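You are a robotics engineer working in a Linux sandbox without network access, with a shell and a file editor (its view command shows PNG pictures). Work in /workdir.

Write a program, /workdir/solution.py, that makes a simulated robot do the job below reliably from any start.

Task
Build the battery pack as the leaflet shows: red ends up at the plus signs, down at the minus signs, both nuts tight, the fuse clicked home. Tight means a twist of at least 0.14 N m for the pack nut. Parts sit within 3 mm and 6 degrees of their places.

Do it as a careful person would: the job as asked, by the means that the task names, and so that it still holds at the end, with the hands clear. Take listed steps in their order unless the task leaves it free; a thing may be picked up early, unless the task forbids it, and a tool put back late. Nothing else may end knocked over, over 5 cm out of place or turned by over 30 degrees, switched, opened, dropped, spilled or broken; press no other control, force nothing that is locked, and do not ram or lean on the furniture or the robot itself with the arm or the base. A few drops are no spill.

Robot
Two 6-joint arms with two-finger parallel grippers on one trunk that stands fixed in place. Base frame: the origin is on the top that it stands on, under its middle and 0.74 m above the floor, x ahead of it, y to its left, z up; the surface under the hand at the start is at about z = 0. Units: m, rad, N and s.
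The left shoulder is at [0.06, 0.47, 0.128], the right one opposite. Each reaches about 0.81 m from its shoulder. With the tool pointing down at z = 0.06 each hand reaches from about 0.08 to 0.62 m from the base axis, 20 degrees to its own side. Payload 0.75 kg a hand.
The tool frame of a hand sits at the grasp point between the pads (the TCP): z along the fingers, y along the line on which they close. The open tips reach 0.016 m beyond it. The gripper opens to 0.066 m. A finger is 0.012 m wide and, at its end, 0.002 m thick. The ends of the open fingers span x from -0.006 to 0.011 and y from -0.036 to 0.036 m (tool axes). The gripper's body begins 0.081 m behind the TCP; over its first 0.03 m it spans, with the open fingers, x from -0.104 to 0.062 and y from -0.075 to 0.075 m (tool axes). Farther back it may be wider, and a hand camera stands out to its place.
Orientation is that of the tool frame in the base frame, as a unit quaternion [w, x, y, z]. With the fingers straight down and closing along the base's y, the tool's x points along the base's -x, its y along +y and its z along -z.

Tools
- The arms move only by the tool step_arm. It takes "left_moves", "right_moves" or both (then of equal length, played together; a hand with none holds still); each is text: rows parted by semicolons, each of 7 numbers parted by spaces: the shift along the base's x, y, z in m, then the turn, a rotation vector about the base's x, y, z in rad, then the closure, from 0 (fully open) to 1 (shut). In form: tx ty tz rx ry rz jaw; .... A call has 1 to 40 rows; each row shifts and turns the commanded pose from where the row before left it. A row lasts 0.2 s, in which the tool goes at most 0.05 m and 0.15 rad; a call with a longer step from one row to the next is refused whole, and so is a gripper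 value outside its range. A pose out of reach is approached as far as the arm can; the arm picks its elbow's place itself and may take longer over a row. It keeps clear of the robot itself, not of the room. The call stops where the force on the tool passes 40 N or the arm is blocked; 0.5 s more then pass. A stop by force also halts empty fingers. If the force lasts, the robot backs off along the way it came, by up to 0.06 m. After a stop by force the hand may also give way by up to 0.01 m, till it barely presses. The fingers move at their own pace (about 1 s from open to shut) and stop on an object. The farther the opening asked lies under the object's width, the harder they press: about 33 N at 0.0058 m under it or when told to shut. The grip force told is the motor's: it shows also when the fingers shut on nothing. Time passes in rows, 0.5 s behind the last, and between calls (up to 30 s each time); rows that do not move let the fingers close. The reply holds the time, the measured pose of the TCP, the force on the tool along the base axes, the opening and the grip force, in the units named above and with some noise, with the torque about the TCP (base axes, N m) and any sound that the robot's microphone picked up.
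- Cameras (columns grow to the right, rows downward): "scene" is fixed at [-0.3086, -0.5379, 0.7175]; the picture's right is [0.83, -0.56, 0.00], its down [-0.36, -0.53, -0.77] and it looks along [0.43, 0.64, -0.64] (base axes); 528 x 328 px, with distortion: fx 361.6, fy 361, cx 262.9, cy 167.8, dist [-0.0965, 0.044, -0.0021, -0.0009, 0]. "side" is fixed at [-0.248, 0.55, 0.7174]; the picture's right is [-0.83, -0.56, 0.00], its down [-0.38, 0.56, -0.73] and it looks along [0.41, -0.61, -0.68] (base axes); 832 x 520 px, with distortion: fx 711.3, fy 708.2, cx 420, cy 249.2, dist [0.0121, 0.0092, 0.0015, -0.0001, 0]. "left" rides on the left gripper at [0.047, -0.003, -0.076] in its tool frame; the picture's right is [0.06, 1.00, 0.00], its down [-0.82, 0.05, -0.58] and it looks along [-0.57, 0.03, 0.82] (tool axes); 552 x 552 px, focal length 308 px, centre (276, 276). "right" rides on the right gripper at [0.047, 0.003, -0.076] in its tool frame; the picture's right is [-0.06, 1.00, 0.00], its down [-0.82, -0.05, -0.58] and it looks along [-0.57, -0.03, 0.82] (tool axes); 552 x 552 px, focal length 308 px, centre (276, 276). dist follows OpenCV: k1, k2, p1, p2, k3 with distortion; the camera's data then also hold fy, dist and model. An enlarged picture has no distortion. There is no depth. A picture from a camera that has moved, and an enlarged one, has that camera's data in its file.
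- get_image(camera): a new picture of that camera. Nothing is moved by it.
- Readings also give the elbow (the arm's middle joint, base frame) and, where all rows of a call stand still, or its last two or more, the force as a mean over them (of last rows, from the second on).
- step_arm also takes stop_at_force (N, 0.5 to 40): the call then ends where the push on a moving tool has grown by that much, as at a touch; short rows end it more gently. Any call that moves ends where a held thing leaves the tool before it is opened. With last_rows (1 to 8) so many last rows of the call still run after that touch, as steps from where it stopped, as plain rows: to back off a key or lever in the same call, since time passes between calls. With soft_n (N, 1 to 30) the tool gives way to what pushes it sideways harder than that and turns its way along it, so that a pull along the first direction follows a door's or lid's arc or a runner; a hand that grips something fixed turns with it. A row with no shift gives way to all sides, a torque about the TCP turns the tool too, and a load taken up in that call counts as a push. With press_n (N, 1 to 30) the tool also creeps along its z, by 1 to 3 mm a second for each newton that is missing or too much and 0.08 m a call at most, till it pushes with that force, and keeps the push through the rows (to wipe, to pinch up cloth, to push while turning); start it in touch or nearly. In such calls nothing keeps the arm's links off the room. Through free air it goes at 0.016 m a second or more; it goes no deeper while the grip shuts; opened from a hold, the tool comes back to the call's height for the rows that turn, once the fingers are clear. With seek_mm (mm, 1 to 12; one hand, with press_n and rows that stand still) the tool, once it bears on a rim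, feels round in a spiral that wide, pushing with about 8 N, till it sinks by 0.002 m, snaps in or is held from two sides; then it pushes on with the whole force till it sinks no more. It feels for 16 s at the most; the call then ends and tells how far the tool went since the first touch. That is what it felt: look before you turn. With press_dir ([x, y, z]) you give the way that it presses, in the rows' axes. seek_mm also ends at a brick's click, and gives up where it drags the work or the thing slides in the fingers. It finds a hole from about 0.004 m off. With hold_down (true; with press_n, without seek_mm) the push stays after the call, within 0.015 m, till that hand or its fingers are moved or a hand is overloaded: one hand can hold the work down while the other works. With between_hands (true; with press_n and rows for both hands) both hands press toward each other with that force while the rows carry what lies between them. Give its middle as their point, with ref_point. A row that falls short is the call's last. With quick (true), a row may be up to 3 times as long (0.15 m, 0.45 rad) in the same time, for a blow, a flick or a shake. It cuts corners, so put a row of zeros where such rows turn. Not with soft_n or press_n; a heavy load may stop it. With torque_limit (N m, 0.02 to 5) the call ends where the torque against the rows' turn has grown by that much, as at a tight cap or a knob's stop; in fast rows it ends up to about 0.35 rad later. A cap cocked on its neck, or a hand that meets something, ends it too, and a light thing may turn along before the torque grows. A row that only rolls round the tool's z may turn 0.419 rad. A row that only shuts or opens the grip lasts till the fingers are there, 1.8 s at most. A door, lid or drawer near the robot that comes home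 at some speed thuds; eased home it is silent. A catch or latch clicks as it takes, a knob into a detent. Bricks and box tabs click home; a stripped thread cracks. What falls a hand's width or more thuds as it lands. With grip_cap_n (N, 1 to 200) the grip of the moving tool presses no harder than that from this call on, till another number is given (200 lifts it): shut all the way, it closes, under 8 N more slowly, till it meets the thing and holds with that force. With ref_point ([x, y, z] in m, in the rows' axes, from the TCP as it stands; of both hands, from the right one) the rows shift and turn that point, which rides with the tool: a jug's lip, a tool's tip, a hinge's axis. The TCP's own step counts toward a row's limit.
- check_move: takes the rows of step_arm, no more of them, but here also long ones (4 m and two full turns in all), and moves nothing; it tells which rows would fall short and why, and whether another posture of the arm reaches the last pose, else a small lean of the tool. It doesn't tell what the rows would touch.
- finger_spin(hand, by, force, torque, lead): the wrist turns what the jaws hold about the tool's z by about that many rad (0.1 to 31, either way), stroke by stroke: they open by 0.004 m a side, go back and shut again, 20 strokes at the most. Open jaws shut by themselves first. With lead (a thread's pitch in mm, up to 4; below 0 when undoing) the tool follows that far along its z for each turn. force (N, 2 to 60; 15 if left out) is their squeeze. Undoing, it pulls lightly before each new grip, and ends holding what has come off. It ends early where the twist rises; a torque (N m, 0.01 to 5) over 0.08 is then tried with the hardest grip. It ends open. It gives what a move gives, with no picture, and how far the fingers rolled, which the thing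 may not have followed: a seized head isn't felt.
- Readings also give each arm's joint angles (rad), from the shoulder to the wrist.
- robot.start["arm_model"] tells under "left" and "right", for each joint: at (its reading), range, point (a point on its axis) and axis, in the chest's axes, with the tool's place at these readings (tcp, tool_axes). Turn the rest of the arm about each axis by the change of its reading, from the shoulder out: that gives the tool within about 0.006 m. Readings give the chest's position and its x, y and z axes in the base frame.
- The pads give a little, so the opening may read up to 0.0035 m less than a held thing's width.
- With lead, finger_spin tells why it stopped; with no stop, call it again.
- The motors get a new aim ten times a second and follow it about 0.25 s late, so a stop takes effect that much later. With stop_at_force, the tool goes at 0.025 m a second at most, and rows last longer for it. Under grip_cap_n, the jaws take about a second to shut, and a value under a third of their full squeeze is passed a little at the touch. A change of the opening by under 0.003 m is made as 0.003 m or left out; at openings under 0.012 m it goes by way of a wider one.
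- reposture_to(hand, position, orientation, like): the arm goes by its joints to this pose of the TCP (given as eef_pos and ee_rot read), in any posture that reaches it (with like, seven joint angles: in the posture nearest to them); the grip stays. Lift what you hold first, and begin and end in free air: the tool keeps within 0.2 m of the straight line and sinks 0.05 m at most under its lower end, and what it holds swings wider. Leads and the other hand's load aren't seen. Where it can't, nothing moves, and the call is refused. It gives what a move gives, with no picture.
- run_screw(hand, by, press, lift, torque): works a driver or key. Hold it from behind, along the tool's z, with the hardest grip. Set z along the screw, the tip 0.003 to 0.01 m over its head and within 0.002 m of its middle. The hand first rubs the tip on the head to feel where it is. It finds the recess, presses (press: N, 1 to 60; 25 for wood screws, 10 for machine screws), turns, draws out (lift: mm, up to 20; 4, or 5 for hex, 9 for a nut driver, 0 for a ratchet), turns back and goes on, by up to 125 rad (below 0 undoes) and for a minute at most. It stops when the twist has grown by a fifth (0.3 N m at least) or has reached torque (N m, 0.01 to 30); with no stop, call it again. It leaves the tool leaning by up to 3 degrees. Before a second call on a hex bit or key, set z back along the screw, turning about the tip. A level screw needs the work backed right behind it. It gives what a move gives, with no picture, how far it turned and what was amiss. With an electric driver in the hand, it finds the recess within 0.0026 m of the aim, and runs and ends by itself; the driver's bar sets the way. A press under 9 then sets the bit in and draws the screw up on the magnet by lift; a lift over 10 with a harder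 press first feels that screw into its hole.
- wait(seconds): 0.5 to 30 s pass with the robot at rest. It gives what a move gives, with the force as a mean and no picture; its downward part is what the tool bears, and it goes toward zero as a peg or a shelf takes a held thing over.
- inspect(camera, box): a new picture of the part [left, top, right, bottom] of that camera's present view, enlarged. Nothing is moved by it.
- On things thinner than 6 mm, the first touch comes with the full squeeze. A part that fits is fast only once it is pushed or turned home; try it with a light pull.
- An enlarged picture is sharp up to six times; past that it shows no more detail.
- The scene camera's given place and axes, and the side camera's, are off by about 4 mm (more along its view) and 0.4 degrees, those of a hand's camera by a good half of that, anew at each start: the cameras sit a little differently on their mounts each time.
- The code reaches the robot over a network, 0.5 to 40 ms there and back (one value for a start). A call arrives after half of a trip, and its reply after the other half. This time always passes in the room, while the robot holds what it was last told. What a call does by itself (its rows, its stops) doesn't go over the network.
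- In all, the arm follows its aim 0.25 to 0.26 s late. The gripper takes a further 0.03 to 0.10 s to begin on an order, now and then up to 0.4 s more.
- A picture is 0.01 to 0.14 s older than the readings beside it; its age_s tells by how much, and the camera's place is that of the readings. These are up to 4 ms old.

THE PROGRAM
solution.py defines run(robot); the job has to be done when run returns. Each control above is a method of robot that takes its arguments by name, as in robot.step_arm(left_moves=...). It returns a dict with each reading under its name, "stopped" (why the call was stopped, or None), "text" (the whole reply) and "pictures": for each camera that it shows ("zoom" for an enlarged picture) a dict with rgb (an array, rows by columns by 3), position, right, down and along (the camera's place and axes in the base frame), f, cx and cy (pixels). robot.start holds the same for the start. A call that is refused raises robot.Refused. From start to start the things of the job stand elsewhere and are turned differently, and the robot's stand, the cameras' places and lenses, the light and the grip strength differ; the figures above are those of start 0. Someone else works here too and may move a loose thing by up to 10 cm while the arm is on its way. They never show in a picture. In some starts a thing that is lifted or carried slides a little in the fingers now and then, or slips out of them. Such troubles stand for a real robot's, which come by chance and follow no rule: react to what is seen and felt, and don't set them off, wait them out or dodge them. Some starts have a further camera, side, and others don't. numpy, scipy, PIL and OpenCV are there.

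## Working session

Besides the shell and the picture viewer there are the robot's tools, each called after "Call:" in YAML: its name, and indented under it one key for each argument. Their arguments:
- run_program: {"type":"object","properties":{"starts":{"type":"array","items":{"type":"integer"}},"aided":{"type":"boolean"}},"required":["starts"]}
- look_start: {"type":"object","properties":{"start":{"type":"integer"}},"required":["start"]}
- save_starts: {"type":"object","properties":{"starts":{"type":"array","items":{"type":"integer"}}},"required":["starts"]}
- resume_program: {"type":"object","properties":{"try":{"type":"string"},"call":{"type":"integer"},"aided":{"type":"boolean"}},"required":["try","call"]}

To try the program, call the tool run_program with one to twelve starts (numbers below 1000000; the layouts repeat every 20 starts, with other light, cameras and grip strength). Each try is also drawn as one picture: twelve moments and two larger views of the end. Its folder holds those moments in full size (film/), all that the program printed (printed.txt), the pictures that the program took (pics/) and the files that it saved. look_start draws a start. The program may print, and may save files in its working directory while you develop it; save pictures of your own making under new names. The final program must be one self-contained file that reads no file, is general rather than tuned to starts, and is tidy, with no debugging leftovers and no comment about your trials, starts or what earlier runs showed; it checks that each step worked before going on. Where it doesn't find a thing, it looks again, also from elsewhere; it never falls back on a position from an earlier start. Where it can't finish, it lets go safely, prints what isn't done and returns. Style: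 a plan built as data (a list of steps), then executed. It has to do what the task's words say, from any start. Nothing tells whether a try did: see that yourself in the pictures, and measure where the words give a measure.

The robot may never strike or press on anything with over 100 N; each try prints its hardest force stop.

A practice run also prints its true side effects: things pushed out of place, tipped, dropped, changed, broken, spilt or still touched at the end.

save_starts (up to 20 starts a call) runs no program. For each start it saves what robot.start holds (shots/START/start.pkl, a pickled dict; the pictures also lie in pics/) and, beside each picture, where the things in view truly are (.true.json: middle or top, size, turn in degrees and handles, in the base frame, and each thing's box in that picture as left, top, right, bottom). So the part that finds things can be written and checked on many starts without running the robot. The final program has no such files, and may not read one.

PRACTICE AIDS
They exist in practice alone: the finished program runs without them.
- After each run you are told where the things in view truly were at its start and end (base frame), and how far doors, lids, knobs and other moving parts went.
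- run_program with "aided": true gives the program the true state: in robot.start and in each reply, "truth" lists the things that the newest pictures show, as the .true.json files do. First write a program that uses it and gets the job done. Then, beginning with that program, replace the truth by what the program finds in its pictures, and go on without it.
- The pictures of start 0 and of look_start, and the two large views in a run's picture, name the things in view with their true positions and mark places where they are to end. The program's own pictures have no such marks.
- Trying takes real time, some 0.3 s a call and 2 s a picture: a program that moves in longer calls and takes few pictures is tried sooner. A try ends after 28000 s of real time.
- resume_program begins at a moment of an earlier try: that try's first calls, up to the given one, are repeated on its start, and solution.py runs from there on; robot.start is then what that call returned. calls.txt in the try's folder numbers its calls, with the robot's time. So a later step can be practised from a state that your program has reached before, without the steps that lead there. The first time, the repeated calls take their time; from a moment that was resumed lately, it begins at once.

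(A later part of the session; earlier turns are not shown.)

```bash
cd /workdir; cat dev/src/g_scene.py dev/src/h_work.py
```

```text
# ---------------------------------------------------------------- finding the things

SEEN, PLAINLY_SEEN = 0.5, 0.8
ROUGH, FALLEN = (30, 30, 20, 4, 4, 20), (30, 30, 3, 14, 14, 20)
# The heights of the table, of the holder's sockets and of the pack's top.
DECKS = (0.0, 0.026, 0.076)


class Thing:
    """A thing, where it was last seen (pose), whether it is still taken to be there (sure), and if it may have fallen."""

    def __init__(self, kind):
        self.kind, self.pose, self.sure, self.fallen = kind, None, False, False

    def __str__(self):
        return self.kind.name

    @property
    def shape(self):
        return self.kind.shape

    @property
    def corners(self):
        return apply(self.pose, self.shape.corners)

    def hides(self, points, view):
        return self.sure and self.shape.hides(*(apply(inv(self.pose), some) for some in (points, view.camera[:3, 3]))).all()

    def way_to(self, T):
        return 0.1 if self.pose is None else norm((self.pose - T)[:3, 3])


def on_table(points):
    return (np.abs(points[..., 1]) < 0.55) & (points[..., 0] > -0.25) & (points[..., 0] < 0.62)


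def between_eyelets(view, z):
    """The middles between small bright rings on a level that lie as far apart as the posts, the plainest first (pixels)."""
    grid = np.dstack(np.meshgrid(np.arange(-0.15, 0.6, MM), np.arange(-0.5, 0.5, MM), z))
    red, radius = view.sample(view.project(grid))[..., 0], np.hypot(*np.mgrid[-10:11, -10:11])
    zones = radius < 2, np.abs(radius - 4.8) < 1.2, np.abs(radius - 9) < 1
    hole, ring, ground = (cv2.filter2D(red, -1, zone / zone.sum()) for zone in zones)
    score = np.minimum(ring - ground, 1.5 * (ring - hole))
    peaks = (score >= cv2.dilate(score, np.ones((9, 9)))) & (score > 38)
    places = grid[peaks][np.argsort(-score[peaks])]
    pairs = itertools.combinations(places[view.shows(places)][:4], 2)
    return [view.project((a + b) / 2) for a, b in pairs if 0.09 < norm(a - b) < 0.125]


def spots(view, kind, deck=0.0):
    """Where on a deck the kind's colours show together, the largest patches first (pixels); without colours, its eyelets."""
    if not kind.colours:
        return between_eyelets(view, deck + 0.014)
    size = kind.reach * view.scale(view.on_level(view.centre * (1, 0.5), 0))
    masks = [view.mask(*HUES[colour]) for colour in kind.colours]
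    mass = np.min([cv2.GaussianBlur(mask, (0, 0), max(0.4 * size, 1.0)) for mask in masks], axis=0)
    peaks = np.argwhere((mass >= cv2.dilate(mass, np.ones((5, 5)))) & (mass > 0.2 / len(masks) ** 2))
    peaks = peaks[np.argsort(-mass[tuple(peaks.T)])][:, ::-1].astype(float)
    places = view.on_level(peaks, deck + (apply(kind.rests[0][0], kind.mark)[2] if kind.reach > 0.02 else 0.01))
    margin = 0.005 * np.array([EX, -EX, EY, -EY, 0 * EX]) * (kind.reach < 0.02)
    chosen = []
    for pixel in peaks[np.all([view.shows(places + step) for step in margin], axis=0) & on_table(places)]:
        if all(norm(pixel - other) > size for other in chosen):
            chosen.append(pixel)
    return chosen


def tint(view, kind, T):
    """The share of a small part's body, round its mark, that shows the kind's colour."""
    core = kind.skin[np.linalg.norm(kind.skin - kind.mark, axis=1) < 1.6 * kind.reach]
    columns, rows = np.clip(view.project(apply(T, 0.4 * kind.mark + 0.6 * core)).round(), 0, view.size - 1).astype(int).T
    return float(view.mask(*HUES[kind.colours[0]])[rows, columns].mean())


def refine(view, shape, guesses, reach, spread, axes=np.eye(3)):
    """The best fit of a shape that lies within reach of one of the guessed poses, square to the axes' z."""
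    fits = []
    for T in snap(view, shape, guesses, reach, axes[:, 2])[:2]:
        wide = np.clip(0.003 * view.scale(T[:3, 3]), 4, 14)
        fits.append((fit(view, shape, T, spread, reaches=(*np.geomspace(wide, 2, 5), 2), axes=axes), T))
    found, T = max(fits, key=lambda pair: pair[0].merit, default=(Fit(guesses[0]), None))
    if min(spread[3:5]) >= 4 and found.share > 0.2:
        found = polish(view, shape, found, spread, T, [spread[3] * share for share in (1.0, 0.45, 0.2)])
    return found


def identify(view, kind, pixel, spread, deck=0.0):
    """The best fit of a kind of thing whose colours show at this pixel.

    A fallen one is also tried end for end, and is taken to lie level where its lean is too slight to be seen.
    """
    fits = []
    for rest in kind.rests + kind.falls * (spread is FALLEN):
        marks = [apply(T, kind.mark) for T in rest]
        guesses = [shifted(T, view.on_level(pixel, deck + mark[2]) - mark) for T, mark in zip(rest, marks)]
        fits.append(refine(view, kind.shape, guesses, kind.reach, spread))
    found = best_of(fits)
    if 0.3 < found.merit < PLAINLY_SEEN:
        found = best_of([found, refine(view, kind.shape, [found.pose], kind.reach, spread)])
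    if spread is FALLEN and found.merit > 0.3:
        flipped = found.pose @ pose(kind.mark, about_y(np.pi)) @ pose(-kind.mark)
        found = max(found, *fits, refine(view, kind.shape, [flipped], 0.003, spread), key=lambda one: one.evidence)
        even = kind.at_rest(found.pose)
        if kind.shape.radius * norm(gap_between(even, found.pose)[3:]) < 0.0035:
            found.pose = refine(view, kind.shape, [even], 0.003, (*spread[:3], 0.5, 0.5, 20)).pose
    return found if found.count > 25 else Fit(found.pose)


def spot_holder(view):
    """The best fit of the holder anywhere in a picture whose camera's pose is only roughly known."""
    return best_of(identify(view, HOLDER, pixel, ROUGH) for pixel in spots(view, HOLDER)[:4])


def centre_leaflet(views, T):
    """Slide the leaflet to where all pictures show its foot against the table, since its ruled lines pass for its sides."""
    ys, profile = np.arange(-0.45, 0.451, 0.005), 0
    for view in views:
        points = apply(T, [[(x, y, z) for y in ys] for x, z in ((-0.012, 0), (0.004, 0.006), (0.008, 0.012))])
        table, *face = view.sample(view.project(points), 1.5) @ WHITE
        profile += view.shows(points[0]) * np.clip(np.max(face, axis=0) / (table + 1) - 1.2, -0.2, 0.2)
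    return T @ pose((0, max(ys[42:-42], key=lambda y: np.sum(profile[np.abs(ys - y) < 0.21]) - 5 * abs(y)), 0))


def find_white(views, kind):
    """The best fit of a large white thing, tried where the table looks whitest."""
    fits = []
    grid = np.array([(x, y, 0) for x in np.arange(0.05, 0.6, 0.03) for y in np.arange(-0.36, 0.37, 0.03)])
    for view in views:
        if kind is LEAFLET:
            places = [(x, y, 0) for x in np.arange(0.25, 0.56, 0.075) for y in np.arange(-0.2, 0.21, 0.1)]
        else:
            whiteness = view.sample(view.project(grid)[None], 18.0)[0] @ WHITE
            places = [grid[np.argmax(whiteness * view.shows(grid))]]
        guesses = [shifted(T, place) for place in places for T in kind.rests[0][1::3]]
        guesses = [T for T in guesses if view.exposure(kind.shape, T) > 0.3]
        for T in snap(view, kind.shape, guesses, 0.07)[:2] if guesses else ():
            turned = [T @ flat(0, 0, 0, turn * DEG) for turn in range(-8, 9, 2)]
            fits.append(refine(view, kind.shape, turned, 0.015, kind.spread))
    found = max(fits, key=lambda found: found.share * np.sqrt(found.count), default=Fit(np.eye(4)))
    if kind is LEAFLET:
        found.pose = centre_leaflet(views, found.pose)
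    return found


class Scene:
    """What is known of the things on the table.

    Anything unknown lies below floor; misses lists (kind, place) wherever a near look did not find a thing.
    """

    def __init__(self):
        self.things = [Thing(kind) for kind in (*WHITE_THINGS, HOLDER, *LOOSE) for _ in range(kind.count)]
        self.holder, self.floor, self.misses = self.all(HOLDER)[0], 0.1, []

    def all(self, kind):
        return [thing for thing in self.things if thing.kind is kind]

    def found(self, kind):
        return [thing for thing in self.all(kind) if thing.sure]

    def cover(self, *without):
        return [(FIXTURES, np.eye(4))] + [(thing.shape, thing.pose) for thing in self.things if thing.sure
                                          and thing not in without and thing.kind not in (CELL_TRAY, LID_TRAY)]

    def distance(self, points, without=(), floor=True):
        """How far each point is from the table and the things on it."""
        distance = np.minimum(points[:, 2] - self.floor if floor else np.inf, FIXTURES.distance(points))
        for thing in self.things:
            if thing not in without and thing.pose is not None:
                distance = np.minimum(distance, thing.shape.distance(apply(inv(thing.pose), points)))
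        return distance

    def find_white_things(self, views):
        for kind in WHITE_THINGS:
            cover = [(thing.shape, thing.pose) for thing in self.things if thing.sure and thing.kind is not kind]
            found, (thing,) = find_white([view.behind(cover) for view in views], kind), self.all(kind)
            trace("  white", kind.name, found.share, found.count, found.pose[:3, 3] / MM, yaw_of(found.pose) / DEG)  #dev
            if found.merit > SEEN:
                thing.pose, thing.sure = found.pose, True

    def likeliest(self, views, kind, spread, tried):
        """The best fit of a kind wherever its colours show and no known thing accounts for that: (merit, pose)."""
        fits = [(0, np.eye(4))]
        taken = [apply(thing.pose, kind.mark) for thing in self.found(kind)]
        looks, decks = ([kind, *kind.backs], DECKS) if spread is FALLEN else ([kind], DECKS[:1])
        for look, deck, view in itertools.product(looks, decks, views):
            free = view.behind(self.cover())
            pixels = [pixel for pixel in spots(free, look, deck)
                      if not deck or self.holder.hides(view.on_level([pixel], deck - 0.004), view)]
            for pixel in pixels[:kind.count + 3]:
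                key = (look, view, spread, deck, *pixel)
                if key not in tried:
                    tried[key] = identify(free, look, pixel, spread, deck)
                    trace("  try", kind.name, spread is FALLEN, deck, pixel, tried[key].merit, tried[key].count, tried[key].pose[:3, 3] / MM, tried[key].pose[2, 2])  #dev
                T = tried[key].pose
                if any(norm((apply(T, kind.mark) - mark)[:2]) < 0.012 for mark in taken):
                    continue
                doubts = sum(of is kind and norm(T[:2, 3] - place) < 0.012 for of, place in self.misses)
                colour = 0.4 * (tint(view, kind, T) - 0.65) if kind is FUSE else 0.0
                trace("  try tint", colour / 0.4 + 0.65)  #dev
                fits.append((tried[key].merit + colour - min(0.15 * doubts, 0.22), T))
                if fits[-1][0] > PLAINLY_SEEN:
                    return fits[-1]
        return max(fits, key=lambda pair: pair[0])

    def search(self, views, kind, wanted=False):
        """Look for the missing things of a kind; a wanted one that is not where it was last seen may have fallen."""
        tried = {}
        while missing := [thing for thing in self.all(kind) if not thing.sure]:
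            merit, T = self.likeliest(views, kind, kind.spread, tried)
            thing = min(missing, key=lambda one: one.way_to(T))
            if thing.fallen or wanted and (merit < SEEN or thing.way_to(T) > 0.008):
                merit, T = max((merit + 0.03, T), self.likeliest(views, kind, FALLEN, tried), key=lambda pair: pair[0])
                merit, thing = merit - 0.03, min(missing, key=lambda one: one.way_to(T))
                thing.fallen = thing.fallen or merit >= SEEN
            if merit < SEEN:
                return
            thing.pose, thing.sure = T, True
            thing.merit = merit  #dev

    def look_again(self, view, thing):
        """The fit of a fallen thing in a picture from near by, at the nearest spot where it shows."""
        kind, view = thing.kind, view.behind([(other.shape, other.pose) for other in self.found(thing.kind) if other is not thing])
        deck = max(deck for deck in DECKS if deck <= max(0.0, thing.corners[:, 2].min() + 0.018))
        sightings = []
        for look in (kind, *kind.backs):
            expected = view.project(apply(thing.pose, look.mark))
            pixels = sorted(spots(view, look, deck), key=lambda pixel: norm(pixel - expected))[:3]
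            fits = (identify(view, look, pixel, FALLEN, deck) for pixel in pixels)
            sightings += itertools.islice((found for found in fits if found.merit > 0.45), 1)
        return max(sightings, key=lambda found: found.evidence, default=None)
# ---------------------------------------------------------------- travelling and looking

FITTED, OFFERED = (4, 4, 3, 0.3, 0.3, 0.3), (5, 5, 5, 3, 3, 3)
TRAVEL_ROOM, WIDE_ROOM = 0.006, 0.02
# Places to look from, for the left hand (the right one's are mirrored): position, yaw and pitch in degrees.
OVERVIEWS = [((0.25, 0.18, 0.3), 0, 0), ((0.07, 0.18, 0.3), 0, 0)]
SIDE_VIEWS = [((0.16, 0.27, 0.2), -70, 10), ((0.3, 0.27, 0.22), -110, 10), ((0.2, 0.04, 0.22), 60, 0),
              ((0.1, 0.1, 0.24), -130, 0), ((0.3, 0.36, 0.25), 0, 0), ((0.0, 0.22, 0.25), -150, 0)]
HOLDER_VIEWS = [((0.0, 0.12, 0.155), -90, 34), ((0.03, 0.07, 0.16), -126, 0), ((-0.06, 0.04, 0.16), -23, 0)]


def backed(T, distance):
    return T @ pose((0, 0, -distance))


def raised(T, height):
    return shifted(T, height * EZ)


def level(T):
    return flat(*T[:2, 3], 0, yaw_of(T))


def looking(arm, position, yaw, pitch, origin=(0, 0, 0)):
    """A tool pose with the fingers down, leaning forward by pitch, mirrored for the right hand."""
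    sign = arm.chain.sign
    return pose(np.array(position) * (1, sign, 1) + origin,
                about_z(sign * yaw * DEG) @ about_y(-pitch * DEG) @ fingers_down(0))


class Traveller(Body):
    """The robot with what it knows of the table: it finds clear ways and looks for things."""

    def __init__(self, robot):
        super().__init__(robot)
        self.scene, self.wanted = Scene(), None
        self.holder, self.mishaps, self.dice = self.scene.holder, 0, np.random.default_rng(0)

    def whim(self):
        """A chance cost that grows with each mishap, so that a step is not tried in the same way again and again."""
        return 0.4 * self.mishaps * self.dice.random()

    def room(self, arm, tool, width, without=(), load=None, apart=None):
        """The spare room round a hand at a tool pose, and round a load given as (thing, grip).

        apart is the other hand as (tool pose, width); without it that hand is taken to be out of the way.
        """
        hand = Hand.at(width)
        points, needs = hand.skin, hand.room
        if load:
            points = np.vstack([points, apply(load[1], load[0].kind.skin)])
            needs, without = np.r_[needs, np.zeros(len(load[0].kind.skin))], (*without, load[0])
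        points = apply(tool, points)
        distance = self.scene.distance(points, without)
        if apart:
            distance = np.minimum(distance, Hand.at(apart[1]).shape.distance(apply(inv(apart[0]), points)))
        return float(np.min(distance - needs))

    def room_at(self, arm, q, width):
        other, load = self.other(arm), (arm.load, arm.grip) if arm.load else None
        if not arm.chain.clears_trunk(q):
            return -0.01
        return self.room(arm, arm.chain.tool(q), width, load=load, apart=(other.tool, other.width))

    def routes(self, arm, goal):
        """Ways to some joint angles: direct, by way of higher places or the arm's resting place, and fingers first."""
        yield [arm.sweep(goal)]
        for by_rest, height in itertools.product((0, 1), (0.1, 0.14, 0.18, 0.23, 0.3)):
            up, down = arm.rise(arm.joints, height), arm.rise(goal, height)
            stops = [up[-1], *[self.resting(arm)] * by_rest, down[-1]]
            paths = [up, *(arm.sweep(b, a) for a, b in zip(stops, stops[1:])), down[::-1]]
            yield [path for path in paths if np.abs(path[-1] - path[0]).max() > 0.004] or paths
        for distance in (0.04, 0.08, 0.12):
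            if back := arm.line(backed(arm.chain.tool(goal), distance), goal):
                yield [arm.sweep(back[-1]), back[::-1]]

    def travel(self, arm, goal, opening=None, make_way=True):
        """Take a hand to a pose by a clear way, its empty fingers going to an opening; the other hand makes way."""
        q = arm.chain.solve(goal)
        if q is None:
            raise Blocked(f"the {arm.side} arm does not reach")
        other, width = self.other(arm), max(arm.width, opening or 0)
        if make_way and (norm((other.tool - goal)[:2, 3]) < 0.25 or other.tool[1, 3] * other.chain.sign < 0.08):
            self.rest(other)
        ends = [(arm.chain.tool(end), min(TRAVEL_ROOM, self.room_at(arm, end, width) - 0.001)) for end in (arm.joints, q)]

        def needed(stop, most):
            tool = arm.chain.tool(stop)
            return min(most, *(room + 0.15 * max(0.0, norm((tool - T)[:3, 3]) - 0.02) for T, room in ends))

        for most in (WIDE_ROOM, TRAVEL_ROOM):
            for route in self.routes(arm, q):
                if all(self.room_at(arm, stop, width) >= needed(stop, most) for path in route for stop in path[1:]):
                    if opening:
                        arm.jaw = 1 - opening / OPENING
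                    return self.follow({arm: route})
        raise Blocked(f"no way is clear for the {arm.side} hand")

    def resting(self, arm):
        return arm.chain.solve(looking(arm, (0.15, 0.28, 0.24), -40, 0))

    def rest(self, arm, make_way=True):
        """Take a hand to its resting place; where the other one is in its way, that one goes first."""
        if np.abs(arm.joints - self.resting(arm)).max() > 0.1:
            try:
                self.travel(arm, arm.chain.tool(self.resting(arm)), make_way=False)
            except Blocked:
                if not make_way:
                    raise
                self.rest(self.other(arm), False)
                self.rest(arm, False)

    def tour(self, places, arms):
        """Pictures from each place that an arm can get to."""
        for place, arm in itertools.product(places, arms):
            try:
                self.travel(arm, looking(arm, *place), None if arm.load else OPENING)
            except Blocked:
                continue
            yield arm, self.view(arm)

    def sight_fingers(self, calibration, arm, view):
        edges, bare, along = finger_edges(arm.width), copy.copy(view), view.camera[:3, 2]
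        bare.cover = []
        guesses = snap(bare, edges, [shifted(arm.tool, along * depth * MM) for depth in (-6, -3, 0, 3, 6)], 0.008, along)
        found = best_of(fit(bare, edges, T, (4, 4, 4, 0.3, 0.3, 0.3), arm.tool) for T in guesses)
        keep("fingers", bare, [(edges, found.pose)])  #dev
        if found.share > 0.8:
            calibration.add_fingers(arm, view, found)

    def calibrate(self):
        """Find the arms' true joint angles and cameras from pictures of their fingers and of the holder."""
        calibration, holder, found = Calibration(self.arms), self.holder, Fit(np.eye(4))
        for arm, view in self.tour(OVERVIEWS + SIDE_VIEWS, self.arms):
            if not calibration.has_fingers(arm):
                self.sight_fingers(calibration, arm, view)
            found = found if found.merit > 0.7 else spot_holder(view)
            if found.merit > 0.7 and all(map(calibration.has_fingers, self.arms)):
                break
        else:
            raise Trouble("the holder or the fingers are not seen")
        holder.pose, holder.sure, misfit = level(found.pose), True, np.inf
        for arm in self.arms:
            reach = 0.05
            for place in HOLDER_VIEWS:
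                self.travel(arm, looking(arm, *place, origin=holder.pose[:3, 3]))
                view = self.view(arm, np.vstack([holder.corners + step * reach for step in (EX + EY, -EX - EY, EX - EY, EY - EX)]))
                found = refine(view, holder.shape, [holder.pose @ flat(0, 0, 0, turn * DEG) for turn in range(-8, 9, 4)], reach, ROUGH)
                if found.merit < 0.7:
                    view = self.view(arm)
                    found = spot_holder(view)
                keep("calibrate", view, [(holder.shape, found.pose)])  #dev
                if found.merit < 0.65:
                    raise Trouble("the holder is not where it was")
                calibration.add(arm, view, found)
                misfit, holder.pose, reach = calibration.solve(), calibration.thing, 0.02
                trace("  calibrate", arm.side, found.share, found.count, "misfit", misfit, arm.offsets / DEG, holder.pose[:2, 3] / MM)  #dev
        if misfit > 15:
            raise Trouble("the pictures of the holder disagree")

    def survey(self, *wanted):
        """Find all things anew; look on from other places while one of the wanted kinds is not found."""
        scene, held = self.scene, [arm.load for arm in self.arms]
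        for thing in scene.things:
            thing.sure = thing in held or (thing.sure and thing.kind in WHITE_THINGS)
        views = [view for _, view in self.tour(OVERVIEWS, self.arms)]
        if not all(map(scene.found, WHITE_THINGS)):
            scene.find_white_things(views)
        others = self.tour(SIDE_VIEWS, self.arms[::-1])
        while views:
            for kind in (self.holder.kind, *LOOSE):
                scene.search(views, kind, kind is self.wanted)
            for view in views:  #dev
                keep("survey", view, [(t.shape, t.pose) for t in scene.things if t.sure])  #dev
            lacking = [kind for kind in wanted if len(scene.found(kind)) < len(scene.all(kind))]
            if self.wanted: trace("  surveyed", [(t.sure, t.pose[:3, 3] / MM, t.pose[:3, 2]) for t in scene.all(self.wanted) if t.pose is not None][:2], truly(self, self.wanted.name))  #dev
            views = [view for _, view in itertools.islice(others, 1 if lacking or not self.holder.sure else 0)]
        if not self.holder.sure or not scene.found(LEAFLET):
            raise Trouble("the holder or the leaflet is not seen")
        scene.floor = 0.0

    def sight(self, arm, thing, view=None, reach=0.008, spread=None):
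        """Measure from near by where a thing lies."""
        kind, last = thing.kind, level(thing.pose) if thing is self.holder else thing.pose
        view = view or self.view(arm, thing.corners)
        view = view.behind(self.scene.cover(thing if thing in self.scene.things else self.holder))
        guesses = [pose(last[:3, 3], about_z(turn * DEG) @ last[:3, :3]) for turn in (0, -3, 3, -7, 7)[:1 if kind.round else 5]]
        spread = spread or (kind.spread if thing in self.scene.things else FITTED)
        found = refine(view, kind.shape, guesses, reach, spread)
        if found.merit < 0.65:
            found = best_of([found, refine(view, kind.shape, [*guesses, found.pose], max(2 * reach, kind.reach), spread)])
        trace("  sight", str(thing), found.share, found.count, "moved", gap_between(thing.pose, found.pose) * np.repeat([1e3, 57.3], 3), found.pose[:3, 3] / MM)  #dev
        keep("sight " + str(thing), view, [(kind.shape, found.pose)])  #dev
        self.note_sighting(thing, found if found.merit > 0.4 else None)

    def note_sighting(self, thing, found):
        thing.sure = found is not None
        if not thing.sure:
            self.scene.misses += [(thing.kind, thing.pose[:2, 3])] * (thing.kind in LOOSE)
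            raise Trouble(f"the {thing} is not where it was")
        thing.pose = found.pose
        for holding in self.arms:
            if holding.load is thing:
                holding.grip = inv(holding.tool) @ found.pose

    def hover(self, arm, place):
        """Bring a hand, with its fingers down, to a place."""
        ways = [(norm(q - arm.joints) + 3 * self.whim(), yaw) for yaw in np.arange(0, 360, 30) * DEG
                if (q := arm.chain.solve(pose(place, fingers_down(yaw)))) is not None]
        for _, yaw in sorted(ways):
            if self.room(arm, pose(place, fingers_down(yaw)), OPENING) > TRAVEL_ROOM:
                return self.travel(arm, pose(place, fingers_down(yaw)), None if arm.load else OPENING)
        raise Blocked(f"the {arm.side} arm does not reach")

    def examine(self, thing):
        """See from near by how a thing lies that may have fallen."""
        middle = apply(thing.pose, thing.shape.middle)
        heights = (0.12, 0.16) if thing.kind.wide else (0.075, 0.13)
        for arm, height in itertools.product(sorted(self.arms, key=lambda arm: norm(arm.chain.shoulder - middle)), heights):
            with contextlib.suppress(Blocked):
                self.hover(arm, middle + height * EZ)
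                break
        view = self.view(arm, middle + (thing.shape.radius + 0.025) * np.vstack([np.eye(3), -np.eye(3)]))
        found = self.scene.look_again(view, thing)
        keep("examine", view, [(thing.shape, (found or thing).pose)])  #dev
        trace("  examine", str(thing), found and found.merit, (found or thing).pose[:3, 3] / MM, (found or thing).pose[:3, 2], truly(self, str(thing)))  #dev
        self.note_sighting(thing, found)

    def sight_load(self, arm):
        """Measure how a thing sits in the fingers."""
        thing = arm.load
        view, tool = self.view(arm, thing.corners).behind(self.scene.cover(thing)), arm.tool
        pinch, spread, axes = tool @ pose((0, 0, TIP - arm.grasp.depth / 2)), (2, 2, 0.5, 1.5, 1, 3), tool[:3, [2, 0, 1]]
        found = refine(view, thing.shape, [thing.pose], 0.002, spread, axes)
        if found.merit < 0.7:
            swung = [pinch @ pose(matrix=about_y(turn * DEG)) @ inv(pinch) @ thing.pose for turn in range(-30, 31, 5)]
            slid = refine(view, thing.shape, swung, 0.012, spread, axes)
            found = slid if slid.merit > found.merit + 0.12 else found
        trace("  in hand", str(thing), found.share, found.count, "off", (np.kron(np.eye(2), tool[:3, :3].T) @ gap_between(thing.pose, found.pose)) * np.repeat([1e3, 57.3], 3), arm.width)  #dev
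        keep("in hand " + str(thing), view, [(thing.shape, found.pose)])  #dev
        if found.merit < 0.35:
            raise Trouble(f"the {thing} is not seen in the fingers")
        thing.pose, arm.grip = found.pose, inv(arm.tool) @ found.pose
```

```bash
cd /workdir; grep -v "steer\| try\|>>" runs/036_start3/trace.txt | grep -n "TROUBLE\|seated\|===\|step\|pick\|closed on\|SLIP\|slip" | cut -c1-200 | head -120
```

```text
1:[  0     0] ==== step 0 calibrate the arms
8:[ 22    46] ==== step 1 find the parts
12:[ 31    60] ==== step 2 set the holder
14:[ 31    60] pick holder left [185.69  -9.85   0.11] yaw 102.217
16:[ 38    80]   closed on holder left 0.052 [-0.07  0.4   0.55  0.01  0.44 -0.11]
18:[ 44    89] ==== step 3 put in a cell
19:[ 44    89] pick cell left [228.6  152.39  34.69] yaw 120.003
21:[ 51   100]   closed on cell left 0.017 [-0.08  0.94 -0.79  0.22  0.02 -0.09]
22:[ 52   102] TROUBLE the cell slipped out of the fingers
26:[ 67   144]   seated [-5.81 -0.01  8.23 -1.1  -6.25  0.01]
28:[ 69   146] pick cell left [227.37 151.06  36.06] yaw 105.0
30:[ 76   159]   closed on cell left 0.017 [ 0.17 -0.48  0.11  0.05  0.14 -0.06]
50:[113   206]   seated [-0.09  0.   -0.31  0.25 -0.15  0.  ]
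51:[113   206] ==== step 4 put in a cell
52:[113   206] pick cell left [267.99 183.5   33.69] yaw 119.964
54:[119   216]   closed on cell left 0.017 [-0.19 -0.03 -0.9   0.05  0.22  0.17]
58:[130   238]   closed on cell right 0.017 [-0.1   0.88 -0.13  0.36  0.14  0.08]
78:[168   296]   seated [-0.5   0.39  0.89  0.25 -0.45  0.  ]
79:[168   296] ==== step 5 put in a cell
80:[168   296] pick cell left [183.41 246.71  34.26] yaw 120.004
82:[175   308]   closed on cell left 0.017 [ 0.19 -0.53  1.4  -0.59 -0.3  -0.27]
86:[186   330]   closed on cell right 0.017 [ 0.96  0.81 -0.33  0.13  0.1  -0.13]
106:[225   383]   seated [ 0.44 -0.66  0.66 -0.8   0.43 -0.  ]
107:[225   383] ==== step 6 put in a cell
108:[225   383] pick cell left [120.14 255.56  34.99] yaw 104.999
110:[232   396]   closed on cell left 0.017 [-0.22 -0.45  0.79 -0.72 -0.31  0.13]
114:[242   418]   closed on cell right 0.017 [ 0.38  0.54  0.09 -0.16 -0.18  0.12]
127:[264   454]   seated [ 0.76  0.03  1.25 -0.77  0.27 -0.01]
128:[264   454] ==== step 7 put in a cell
129:[264   454] pick cell left [274.79 252.97  35.35] yaw 135.0
131:[271   469]   closed on cell left 0.017 [ 0.59 -0.09  0.22  0.24  0.18  0.04]
144:[291   494]   seated [ 0.51  0.05  0.2  -0.71 -0.23  0.  ]
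145:[291   494] ==== step 8 put in a cell
146:[291   494] pick cell left [169.66 300.37  35.51] yaw 121.401
148:[297   505]   closed on cell left 0.017 [ 0.14  0.38 -0.6  -0.02  0.   -0.38]
149:[298   507] TROUBLE the cell slipped out of the fingers
153:[313   544]   seated [ -4.18 -12.73   3.06   3.2    2.72  -0.01]
155:[315   546] TROUBLE the cell is not where it was
159:[330   584]   seated [-8.35 -6.18  8.37  2.01 -1.42  0.  ]
162:[340   609] pick cell left [181.05  37.71  42.19] yaw 90.196
166:[352   630]   closed on cell left 0.0 [ 0.28 -0.31 -0.07  0.25 -0.33  0.02]
167:[354   633] TROUBLE the fingers missed the cell
171:[369   668]   seated [-7.63  0.3   8.38  0.64 -2.27  0.  ]
174:[380   703] pick cell left [183.06   4.63  41.76] yaw 134.922
176:[388   715]   closed on cell left 0.0 [ -5.32   1.22 -11.53   1.11   0.92  -0.45]
177:[390   718] TROUBLE the fingers missed the cell
180:[402   734] pick holder right [196.39  12.84   0.17] yaw -47.736
182:[410   765]   closed on holder right 0.052 [ 0.02 -0.26  1.17  0.03  0.08 -0.18]
186:[419   786]   seated [-3.16  4.05  7.6  -3.78 -2.72  0.  ]
191:[433   836] pick cell right [279.86   3.68  41.74] yaw -120.005
193:[443   856]   closed on cell right 0.0 [  3.54  -4.86 -11.69  -1.44   0.26  -0.37]
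194:[445   859] TROUBLE the fingers missed the cell
197:[457   876] pick holder left [295.84   2.96   0.41] yaw 87.229
199:[464   901]   closed on holder left 0.052 [-0.28  0.18 -0.39  0.22 -0.18  0.03]
203:[473   921]   seated [ -6.65 -12.35   5.93   0.57  -1.51   0.  ]
211:[494   990] pick cell left [192.04   1.98  41.17] yaw 165.013
213:[501  1003]   closed on cell left 0.017 [ 0.26 -0.35 -1.12 -0.01 -0.09  0.04]
226:[521  1026]   seated [ 0.12 -0.03 -0.95  0.02 -0.18  0.  ]
227:[521  1026] ==== step 9 put on the contact plate
228:[521  1026] pick plate right [ 248.95 -187.51   12.47] yaw -89.645
230:[529  1040]   closed on plate right 0.053 [ 0.03 -0.7   1.21  0.48 -0.1  -0.21]
234:[535  1052] FORCED SLIP plate [190.61  69.67 121.36] in holder [ 50.   -35.58 121.33]
235:[538  1056] TROUBLE the plate slipped out of the fingers
243:[561  1105] pick plate left [225.5   95.72   5.88] yaw 120.949
245:[569  1117]   closed on plate left 0.053 [-0.08 -0.62  0.42 -0.14 -0.15 -0.08]
249:[581  1146]   closed on plate right 0.053 [-2.5   0.41 -0.2  -0.49  0.18 -0.33]
263:[613  1191]   seated [ 0.23 -0.04 -1.36 -0.01 -0.05  0.6 ]
264:[613  1191] ==== step 10 put on the board
265:[613  1191] pick board right [ 150.34 -154.72   17.98] yaw -104.519
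267:[619  1203]   closed on board right 0.022 [ 0.39 -0.09 -1.1   0.38  0.17  0.17]
271:[625  1214] FORCED SLIP board [173.09   3.86 111.96] in holder [ 13.08  23.63 113.6 ]
272:[628  1218] TROUBLE the board slipped out of the fingers
277:[648  1259] pick board right [143.23 -17.95   3.96] yaw -127.615
279:[654  1269]   closed on board right 0.022 [0.9  0.17 0.68 0.27 0.22 0.49]
280:[655  1271] TROUBLE no way is clear for the right hand
281:[658  1278] FORCED SLIP board [ 147.96 -270.16  219.3 ] in holder [-171.28  228.45  219.09]
282:[661  1281] TROUBLE the board slipped out of the fingers
287:[680  1315] pick board right [ 148.38 -265.17   13.04] yaw -83.622
289:[686  1325]   closed on board right 0.03 [-0.05 -1.13  0.13 -0.16  0.17 -0.03]
303:[712  1352]   seated [-0.08 -0.09  0.53 -0.41 -0.15  0.13]
304:[712  1352] ==== step 19 end
```

```bash
cd /workdir; grep -v "steer\| try\|>>" runs/036_start6/trace.txt | sed -n '/step 9/,$p' | cut -c1-220 | head -70
```

```text
[234   386] ==== step 9 put on the contact plate
[234   386] pick plate right [ 297.42 -140.67   14.15] yaw -89.767
[237   393]   sight plate 0.977 333 moved [-0.46  2.47 -1.23  1.6  -0.29  0.53] [ 296.96 -138.2    12.92]
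[241   398]   closed on plate right 0.053 [ 0.82  0.05 -0.95 -0.06 -0.17  0.05]
[242   400] TROUBLE the plate slipped out of the fingers
[248   410]   sight plate 0.091 23 moved [ -3.97   7.92 -18.1    0.23  -0.9   -5.22] [215.05  37.6   60.63]
[256   420]   surveyed [(True, array([ 295.67, -137.93,   14.38]), array([0.01, 0.03, 1.  ]))] [(' plate', [298, -138, 9], -90.0, 0)]
[258   426]   sight plate 0.085 31 moved [-7.06 -6.59 -4.63  0.46 -0.17  0.23] [212.63  21.5   74.39]
[261   434]   examine plate 0.908 [ 294.7  -135.98   13.03] [0. 0. 1.] [(' plate', [298, -138, 9], -90.0, 0)]
[261   434] pick plate right [ 294.7  -135.98   13.03] yaw -88.919
[263   440]   sight plate 0.98 336 moved [ 0.62  0.07  0.18  0.07 -0.09 -0.07] [ 295.32 -135.91   13.21]
[267   446]   closed on plate right 0.053 [ 0.36  0.36 -0.66  0.16  0.2  -0.02]
[269   452] FORCED SLIP plate [238.45 -33.56 115.31] in holder [ 37.62 -52.4  114.48]
[272   457] TROUBLE the plate slipped out of the fingers
[278   468]   sight plate 0.132 46 moved [-15.24 -18.72  -4.45   0.67   1.51  -1.9 ] [204.46   9.38  74.57]
[286   479]   surveyed [(True, array([225.57, -31.44,  14.43]), array([-0.01,  0.17,  0.99]))] [(' plate', [230, -34, 11], -18.0, 11)]
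[286   479] holder to [130.  30.] 71.313 from [219.84  28.27] -18.687
[286   479] pick holder left [219.84  28.27   0.57] yaw 161.313
[288   486]   sight holder 0.733 154 moved [-0.41  1.31 -0.46 -0.03  0.1   0.24] [219.43  29.59   0.11]
[292   493]   closed on holder left 0.052 [ 0.24 -0.21  0.07 -0.09 -0.11  0.11]
[299   506]   sight holder 0.824 210 moved [-0.67  0.94 -0.57 -0.05 -0.24 -0.57] [129.33  30.94  -0.57]
[301   509]   sight plate 0.091 33 moved [ 15.4  -16.06   0.65  -3.18  -0.19   3.91] [144.39  14.95  78.39]
[304   515]   examine plate 0.94 [223.7  -33.51  14.83] [-0.    0.2   0.98] [(' plate', [228, -35, 11], -19.0, 12)]
[304   515] pick plate right [223.7  -33.51  14.83] yaw -18.175
[306   522]   sight plate 0.995 364 moved [-0.04  0.62  0.01 -0.17 -0.21  0.05] [223.66 -32.89  14.84]
[312   530]   closed on plate right 0.053 [ 0.1  -0.72 -1.9  -0.05 -0.14  0.06]
[315   537]   in hand plate 0.98 346 off [-0.22  0.43 -0.49 -0.02 -0.05 -1.11] 0.053
[316   537]   sight holder 0.85 102 moved [-0.26 -0.98  0.57  0.04  0.32 -0.09] [129.07  29.96   0.01]
[317   537]   guide 0.969 62 [-0.02 -0.07 -0.01  0.    0.01  0.06]
[319   539]   in hand plate 0.966 341 off [ 0.07 -0.05 -0.11  0.    0.05 -0.02] 0.053
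[320   539]   sight holder 0.919 102 moved [ 0.38  0.1   0.12  0.01 -0.08 -0.14] [129.45  30.06   0.12]
[321   539]   guide 0.963 26 [ 0.01 -0.02  0.    0.    0.    0.  ]
[321   539]   views differ [ 0.23  0.12  0.13  0.01 -0.08 -0.2 ]
[322   541] FORCED SLIP plate [117.84  43.03 119.35] in holder [  8.34  15.27 119.22]
[325   545] TROUBLE the plate slipped out of the fingers
[331   555]   sight plate 0.075 27 moved [-5.33  7.42  0.6  -1.16  0.24  7.27] [124.12  37.48  79.02]
[339   567]   surveyed [(True, array([ 80.68, 109.41,  -0.99]), array([ 0.1 , -0.07, -0.99]))] [(' plate', [86, 110, 5], -109.0, 180)]
[339   567] holder to [200.  10.] 10.69 from [129.    29.97] 70.69
[339   567] pick holder left [129.    29.97   0.23] yaw 70.69
[342   578]   sight holder 0.807 243 moved [-0.35  0.91 -0.38  0.2  -0.03 -0.01] [128.65  30.87  -0.15]
[346   584]   closed on holder left 0.052 [-0.83 -0.64 -0.34 -0.07  0.31 -0.05]
[352   595]   sight holder 0.785 241 moved [ 0.81  0.65  0.07  0.35 -0.23  0.3 ] [200.81  10.65   0.07]
[354   598]   sight plate 0.08 29 moved [ 2.25  9.93 -4.69  0.55  0.71  0.17] [202.74  20.1   73.67]
[356   602]   examine plate 0.766 [ 80.5  110.49   0.29] [ 0.01 -0.01 -1.  ] [(' plate', [86, 110, 5], -109.0, 180)]
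[356   602] pick plate right [ 80.5  110.49   0.29] yaw -108.097
[359   610]   sight plate 0.706 216 moved [ 0.45 -0.85 -0.66  1.59  0.26  0.05] [ 80.94 109.64  -0.38]
[366   619]   closed on plate right 0.053 [ 0.   -0.49  0.37  0.04  0.03  0.13]
[367   620] hand over [219.25  -9.42 200.83] [-0.  1. -0.] [ 58.57   7.52 128.73 139.71  53.85 -18.31] [ 52.8   13.61 128.13 135.97  60.45 -19.51]
[370   633]   ends 0.924 290 [  1.43   5.83  -0.25  -1.67 179.39   1.46]
[371   633]   sight plate 0.92 289 moved [-0.05  0.09 -0.05 -0.03  0.   -0.01] [233.56  15.16 182.25]
[375   639]   closed on plate left 0.053 [ 0.86 -0.01 -0.2  -0.22  0.12 -0.4 ]
[380   656]   in hand plate 0.946 283 off [-0.03 -0.06  0.35 -0.14  0.3  -0.04] 0.053
[381   656]   sight holder 0.867 111 moved [ 0.41  0.26 -0.32 -0.15  0.01  0.05] [201.22  10.91  -0.26]
[382   656]   guide 0.922 59 [ 0.01 -0.02 -0.03  0.   -0.01 -0.01]
[384   658]   in hand plate 0.933 279 off [-0.   -0.01  0.05  0.04 -0.03 -0.01] 0.053
[385   658]   sight holder 0.9 108 moved [-0.53 -0.16  0.18  0.13 -0.03  0.01] [200.68  10.75  -0.07]
[386   658]   guide 0.844 54 [-0.01 -0.03 -0.01 -0.   -0.01 -0.01]
[386   658]   views differ [-0.59 -0.34  0.2   0.12 -0.02  0.01]
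[390   664]   over [ 0.   -0.11 -1.02  0.03  0.09  0.02]
[392   666]   entered [-0.31 -0.11  0.19  0.13  0.16  0.01]
[393   668]   down 0.0 [-0.46 -0.51  0.22  0.07  0.15 -0.05]
[394   668]   in hand plate 0.931 268 off [ 0.01  0.01 -0.06  0.01  0.07  0.03] 0.053
[394   668]   held at [-0.15  0.69 -0.18 -0.04 -0.21 -0.03]
[398   672]   sight plate 0.957 292 moved [-0.05  0.75 -0.12  0.05 -0.22 -0.11] [200.3   11.06  78.1 ]
[398   672]   seated [-0.05  0.75 -0.12  0.05 -0.22 -0.11]
[398   672] ==== step 10 put on the board
[398   672] pick board right [ 278.58 -232.3     8.19] yaw -164.646
[401   680]   sight board 0.916 261 moved [-0.58 -0.56  0.98 -0.94 -0.28 -0.05] [ 278.   -232.86    9.18]
[405   686]   closed on board right 0.029 [-0.45 -0.05 -0.79 -0.19 -0.15 -0.19]
[407   692] FORCED SLIP board [ 281.71 -137.77   72.04] in holder [  50.96 -161.95   72.04]
```

```bash
cd /workdir; grep -v "steer\| try\|>>" runs/036_start9/trace.txt | sed -n '/step 9/,$p' | cut -c1-220 | head -70; cat dev/dv.py dev/t71.py
```

```text
[231   387] ==== step 9 put on the contact plate
[231   387] pick board right [366.44 -81.41  15.72] yaw 169.425
[234   394]   sight board 0.84 241 moved [-2.78  0.23 -0.53  0.55  0.88 -0.13] [363.67 -81.19  15.2 ]
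[239   401]   closed on board right 0.029 [-0.52  0.07 -2.58 -0.16 -0.09  0.32]
[241   403]   in hand board 0.764 181 off [-0.98 -0.01 -0.94 -0.32 -0.15  0.33] 0.029
[241   403] aside board [ 360. -280.    4.]
[243   408] FORCED SLIP board [ 359.69 -279.73    3.31] in holder [-278.43  183.03    3.28]
[246   412] TROUBLE the board slipped out of the fingers
[252   421]   sight plate 0.093 33 moved [-2.11  7.09 -2.31  0.29  0.1  -0.11] [216.41  29.17  76.02]
[260   432]   surveyed [(True, array([ 360.88, -140.29,   14.3 ]), array([0.02, 0.  , 1.  ]))] [(' plate', [350, -140, 9], -90.0, 0)]
[263   443]   sight plate 0.115 40 moved [-0.9  -1.05  0.34  0.01 -0.69  0.31] [218.29  19.44  78.95]
[263   443] pick plate right [ 360.88 -140.29   14.3 ] yaw -89.154
[266   450]   sight plate 0.94 284 moved [-19.79 -23.04  -0.43   0.03  -0.71  -0.09] [ 341.1  -163.33   13.87]
[268   452]   sight plate 0.98 348 moved [-0.09  0.02 -0.43 -0.02 -0.04 -0.02] [ 341.   -163.31   13.43]
[272   458]   closed on plate right 0.053 [ 0.03 -0.1   0.92 -0.08  0.18  0.15]
[274   464] FORCED SLIP plate [293.44 -98.87 131.21] in holder [-126.39   61.79  130.57]
[277   468] TROUBLE the plate slipped out of the fingers
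[283   478]   sight plate 0.061 22 moved [ 14.38 -32.84   0.45   0.29   0.57   1.41] [233.56 -12.36  79.06]
[291   488]   surveyed [(True, array([292.61, -90.24,  18.02]), array([0.01, 0.19, 0.98]))] [(' plate', [285, -92, 19], -136.0, 13)]
[294   502]   sight plate 0.069 25 moved [ 4.22  8.93 -2.42  0.49  0.06 -1.78] [219.61  30.13  76.31]
[297   508]   examine plate 0.979 [293.12 -91.76  23.25] [0.   0.22 0.97] [(' plate', [285, -92, 19], -136.0, 13)]
[297   508] pick plate right [293.12 -91.76  23.25] yaw -132.05
[299   512]   sight plate 0.958 340 moved [ 0.83  0.01 -0.14 -0.36 -0.16 -0.05] [293.95 -91.76  23.11]
[303   518]   closed on plate right 0.053 [ 0.66  0.36  2.01  0.4  -0.17  0.4 ]
[305   526] FORCED SLIP plate [217.83 -34.45 168.81] in holder [-31.27  46.18 168.34]
[308   530] TROUBLE the plate slipped out of the fingers
[312   537] TROUBLE the left arm does not reach
[314   539] TROUBLE the left arm does not reach
[316   541] TROUBLE the left arm does not reach
[318   543] TROUBLE the left arm does not reach
[320   544] TROUBLE the left arm does not reach
[322   546] TROUBLE the left arm does not reach
[324   548] TROUBLE the left arm does not reach
[326   549] real 776.32 cpu 55.912
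import glob,pickle,re,sys
def trace(*a): print(*a)
def keep(*a,**k): pass
for _f in sorted(glob.glob('/workdir/dev/src/*.py')): exec(open(_f).read())
np.set_printoptions(precision=2, suppress=True, linewidth=200)
def logs(prefix): return [(d.split('/')[-1],pickle.load(open(d+'/log.pkl','rb'))) for d in sorted(glob.glob('/workdir/runs/'+prefix+'*')) if glob.glob(d+'/log.pkl') and d.split('/')[-1]>='009']
def kept(prefix,label):
    out=[]
    for name,L in logs(prefix):
        for v in L['views']:
            if re.search(label,v['label']):
                rgb=cv2.imdecode(np.frombuffer(v['rgb'],np.uint8),1)[:,:,::-1]
                V=View(dict(rgb=rgb,f=v['f'],cx=v['cx'],cy=v['cy']),v['camera'])
                r=[c['reply'] for c in L['calls'][:v['n']] if 'left_gripper_width' in c['reply']]
                if len(v['cover'])>=2 and r:
                    ws=[r[-1][s+'_gripper_width'] for s in('left','right')]
                    V.cover=[(Hand.at(w).cover if norm((T-V.camera)[:3,3])<0.1 else Hand.at(w).shape,T) for w,T in zip(ws,v['cover'][:2])]
                V.name,V.n,V.label,V.T,V.rec,V.truth=name,v['n'],v['label'],v['items'][0][0] if v['items'] else None,v,L['calls'][v['n']-1]['reply'].get('truth')
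                out.append(V)
    return out
def refine_dims(make,p0,items,spread=(9,9,9,5,5,5),prior=1.0,rounds=4):
    """items: [view,T]; joint fit of the dims p and all poses"""
    p=np.array(p0,float); items=[[v,T] for v,T in items]
    for it in range(rounds):
        S=make(*p); H=np.diag(np.ones(len(p))/np.square(prior)); g=-H@(p-p0); tot=[]
        for item in items:
            v=item[0]; F=fit(v,S,item[1],spread,reaches=(4,3,2,2)); T=item[1]=F.pose; tot.append(F.share)
            P,px,n,gap=find_edges(v,S,T,3); ok=np.isfinite(gap); P,px,n,gap=P[ok],px[ok],n[ok],gap[ok]
            moved=P+1e-6*np.concatenate([np.eye(3)[:,None]+0*P,np.cross(np.eye(3)[:,None],P)])
            A=1e6*np.sum((v.project(apply(T,moved))-px)*n,axis=2).T; B=[]
            for k in range(len(p)):
                q=p.copy(); q[k]+=0.01; S2=make(*q); P2=np.vstack([pc.edges(apply(inv(T),v.camera[:3,3])) for pc in S2.pieces])[:,:3]
                P2=P2[np.argmin(np.linalg.norm(P[:,None]-P2,axis=2),axis=1)]; d=np.sum((v.project(apply(T,P2))-px)*n,axis=1)/0.01
                B.append(np.where(np.linalg.norm(P2-P,axis=1)<5e-5,d,0))
            B=np.array(B).T; w=1/(1+(gap/1.2)**2)**2/4
            AA=A.T@(w[:,None]*A)+np.diag(1/(np.array(spread)*np.repeat([MM,DEG],3))**2); AB=A.T@(w[:,None]*B); K=np.linalg.solve(AA,AB)
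            H+=B.T@(w[:,None]*B)-AB.T@K; g+=B.T@(w*gap)-K.T@(A.T@(w*gap))
        p+=np.linalg.solve(H,g); print(p,'sd',np.sqrt(np.diag(np.linalg.inv(H))),'share',np.mean(tot).round(3))
    return p,items
def sheet(items,cols=4,w=450):
    out=[]
    for v,pairs in items:
        im=v.rgb.astype(np.uint8)[:,:,::-1].copy(); k=w/max(im.shape[:2]); im=cv2.resize(im,None,fx=k,fy=k,interpolation=cv2.INTER_AREA if k<1 else cv2.INTER_CUBIC)
        for S,T in pairs:
            P,px,n,f=find_edges(v,S,T,2)
            for p,ff in zip(px,f): cv2.circle(im,tuple(((p+.5)*k*16-8).astype(int)),14,(0,255,255) if abs(ff)<1 else (255,0,255),-1,cv2.LINE_AA,4)
        o=np.zeros((w,w,3),np.uint8); o[:im.shape[0],:im.shape[1]]=im[:w,:w]
        for c,t in(((0,0,0),3),((0,255,255),1)): cv2.putText(o,f"{getattr(v,'name','')} {getattr(v,'n','')}",(3,14),0,.5,c,t)
        out.append(o)
    while len(out)%cols: out.append(np.zeros((w,w,3),np.uint8))
    cv2.imwrite('/workdir/dev/t.png',np.vstack([np.hstack(out[i:i+cols]) for i in range(0,len(out),cols)]))
import io
def state(run,step,robot=None):
    name,L=logs(run)[0]; K=[*WHITE_THINGS,HOLDER,*LOOSE]
    class U(pickle.Unpickler):
        def persistent_load(s,p): return robot if p=='robot' else NUT_SEATS[p[1]] if p[0]=='seat' else globals()[p[1]] if p[0]=='class' else K[p[1]] if p[0]=='kind' else K[p[1]].grasps[p[2]]
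    return U(io.BytesIO(L['states'][step][1])).load()[0]
Solid.glossy_back=False
from dv import *
V=[]
for run,label,lo,hi in eval(sys.argv[1]):
    V+=[v for v in kept(run,label) if lo<=v.n<=hi]
K={k.name:k for k in (HOLDER,*LOOSE)}; out=[]
for v in V:
    im=v.rgb.astype(np.uint8)[:,:,::-1].copy(); w=int(sys.argv[3]) if len(sys.argv)>3 else 380; k=w/im.shape[0]; im=cv2.resize(im,(w,w),interpolation=cv2.INTER_AREA)
    for T,(P,px,n,f) in v.rec['items']:
        for p,ff in zip(px,f): cv2.circle(im,tuple(((p+.5)*k*16-8).astype(int)),12,(0,255,255) if abs(ff)<1 else (255,0,255),-1,cv2.LINE_AA,4)
    for c,t in(((0,0,0),3),((0,255,255),1)): cv2.putText(im,f"{v.name[4:]} {v.n} {v.label}",(3,14),0,.5,c,t)
    out.append(im)
cols=int(sys.argv[2]) if len(sys.argv)>2 else 5
while len(out)%cols: out.append(0*out[0])
cv2.imwrite('t.png',np.vstack([np.hstack(out[i:i+cols]) for i in range(0,len(out),cols)]))
```

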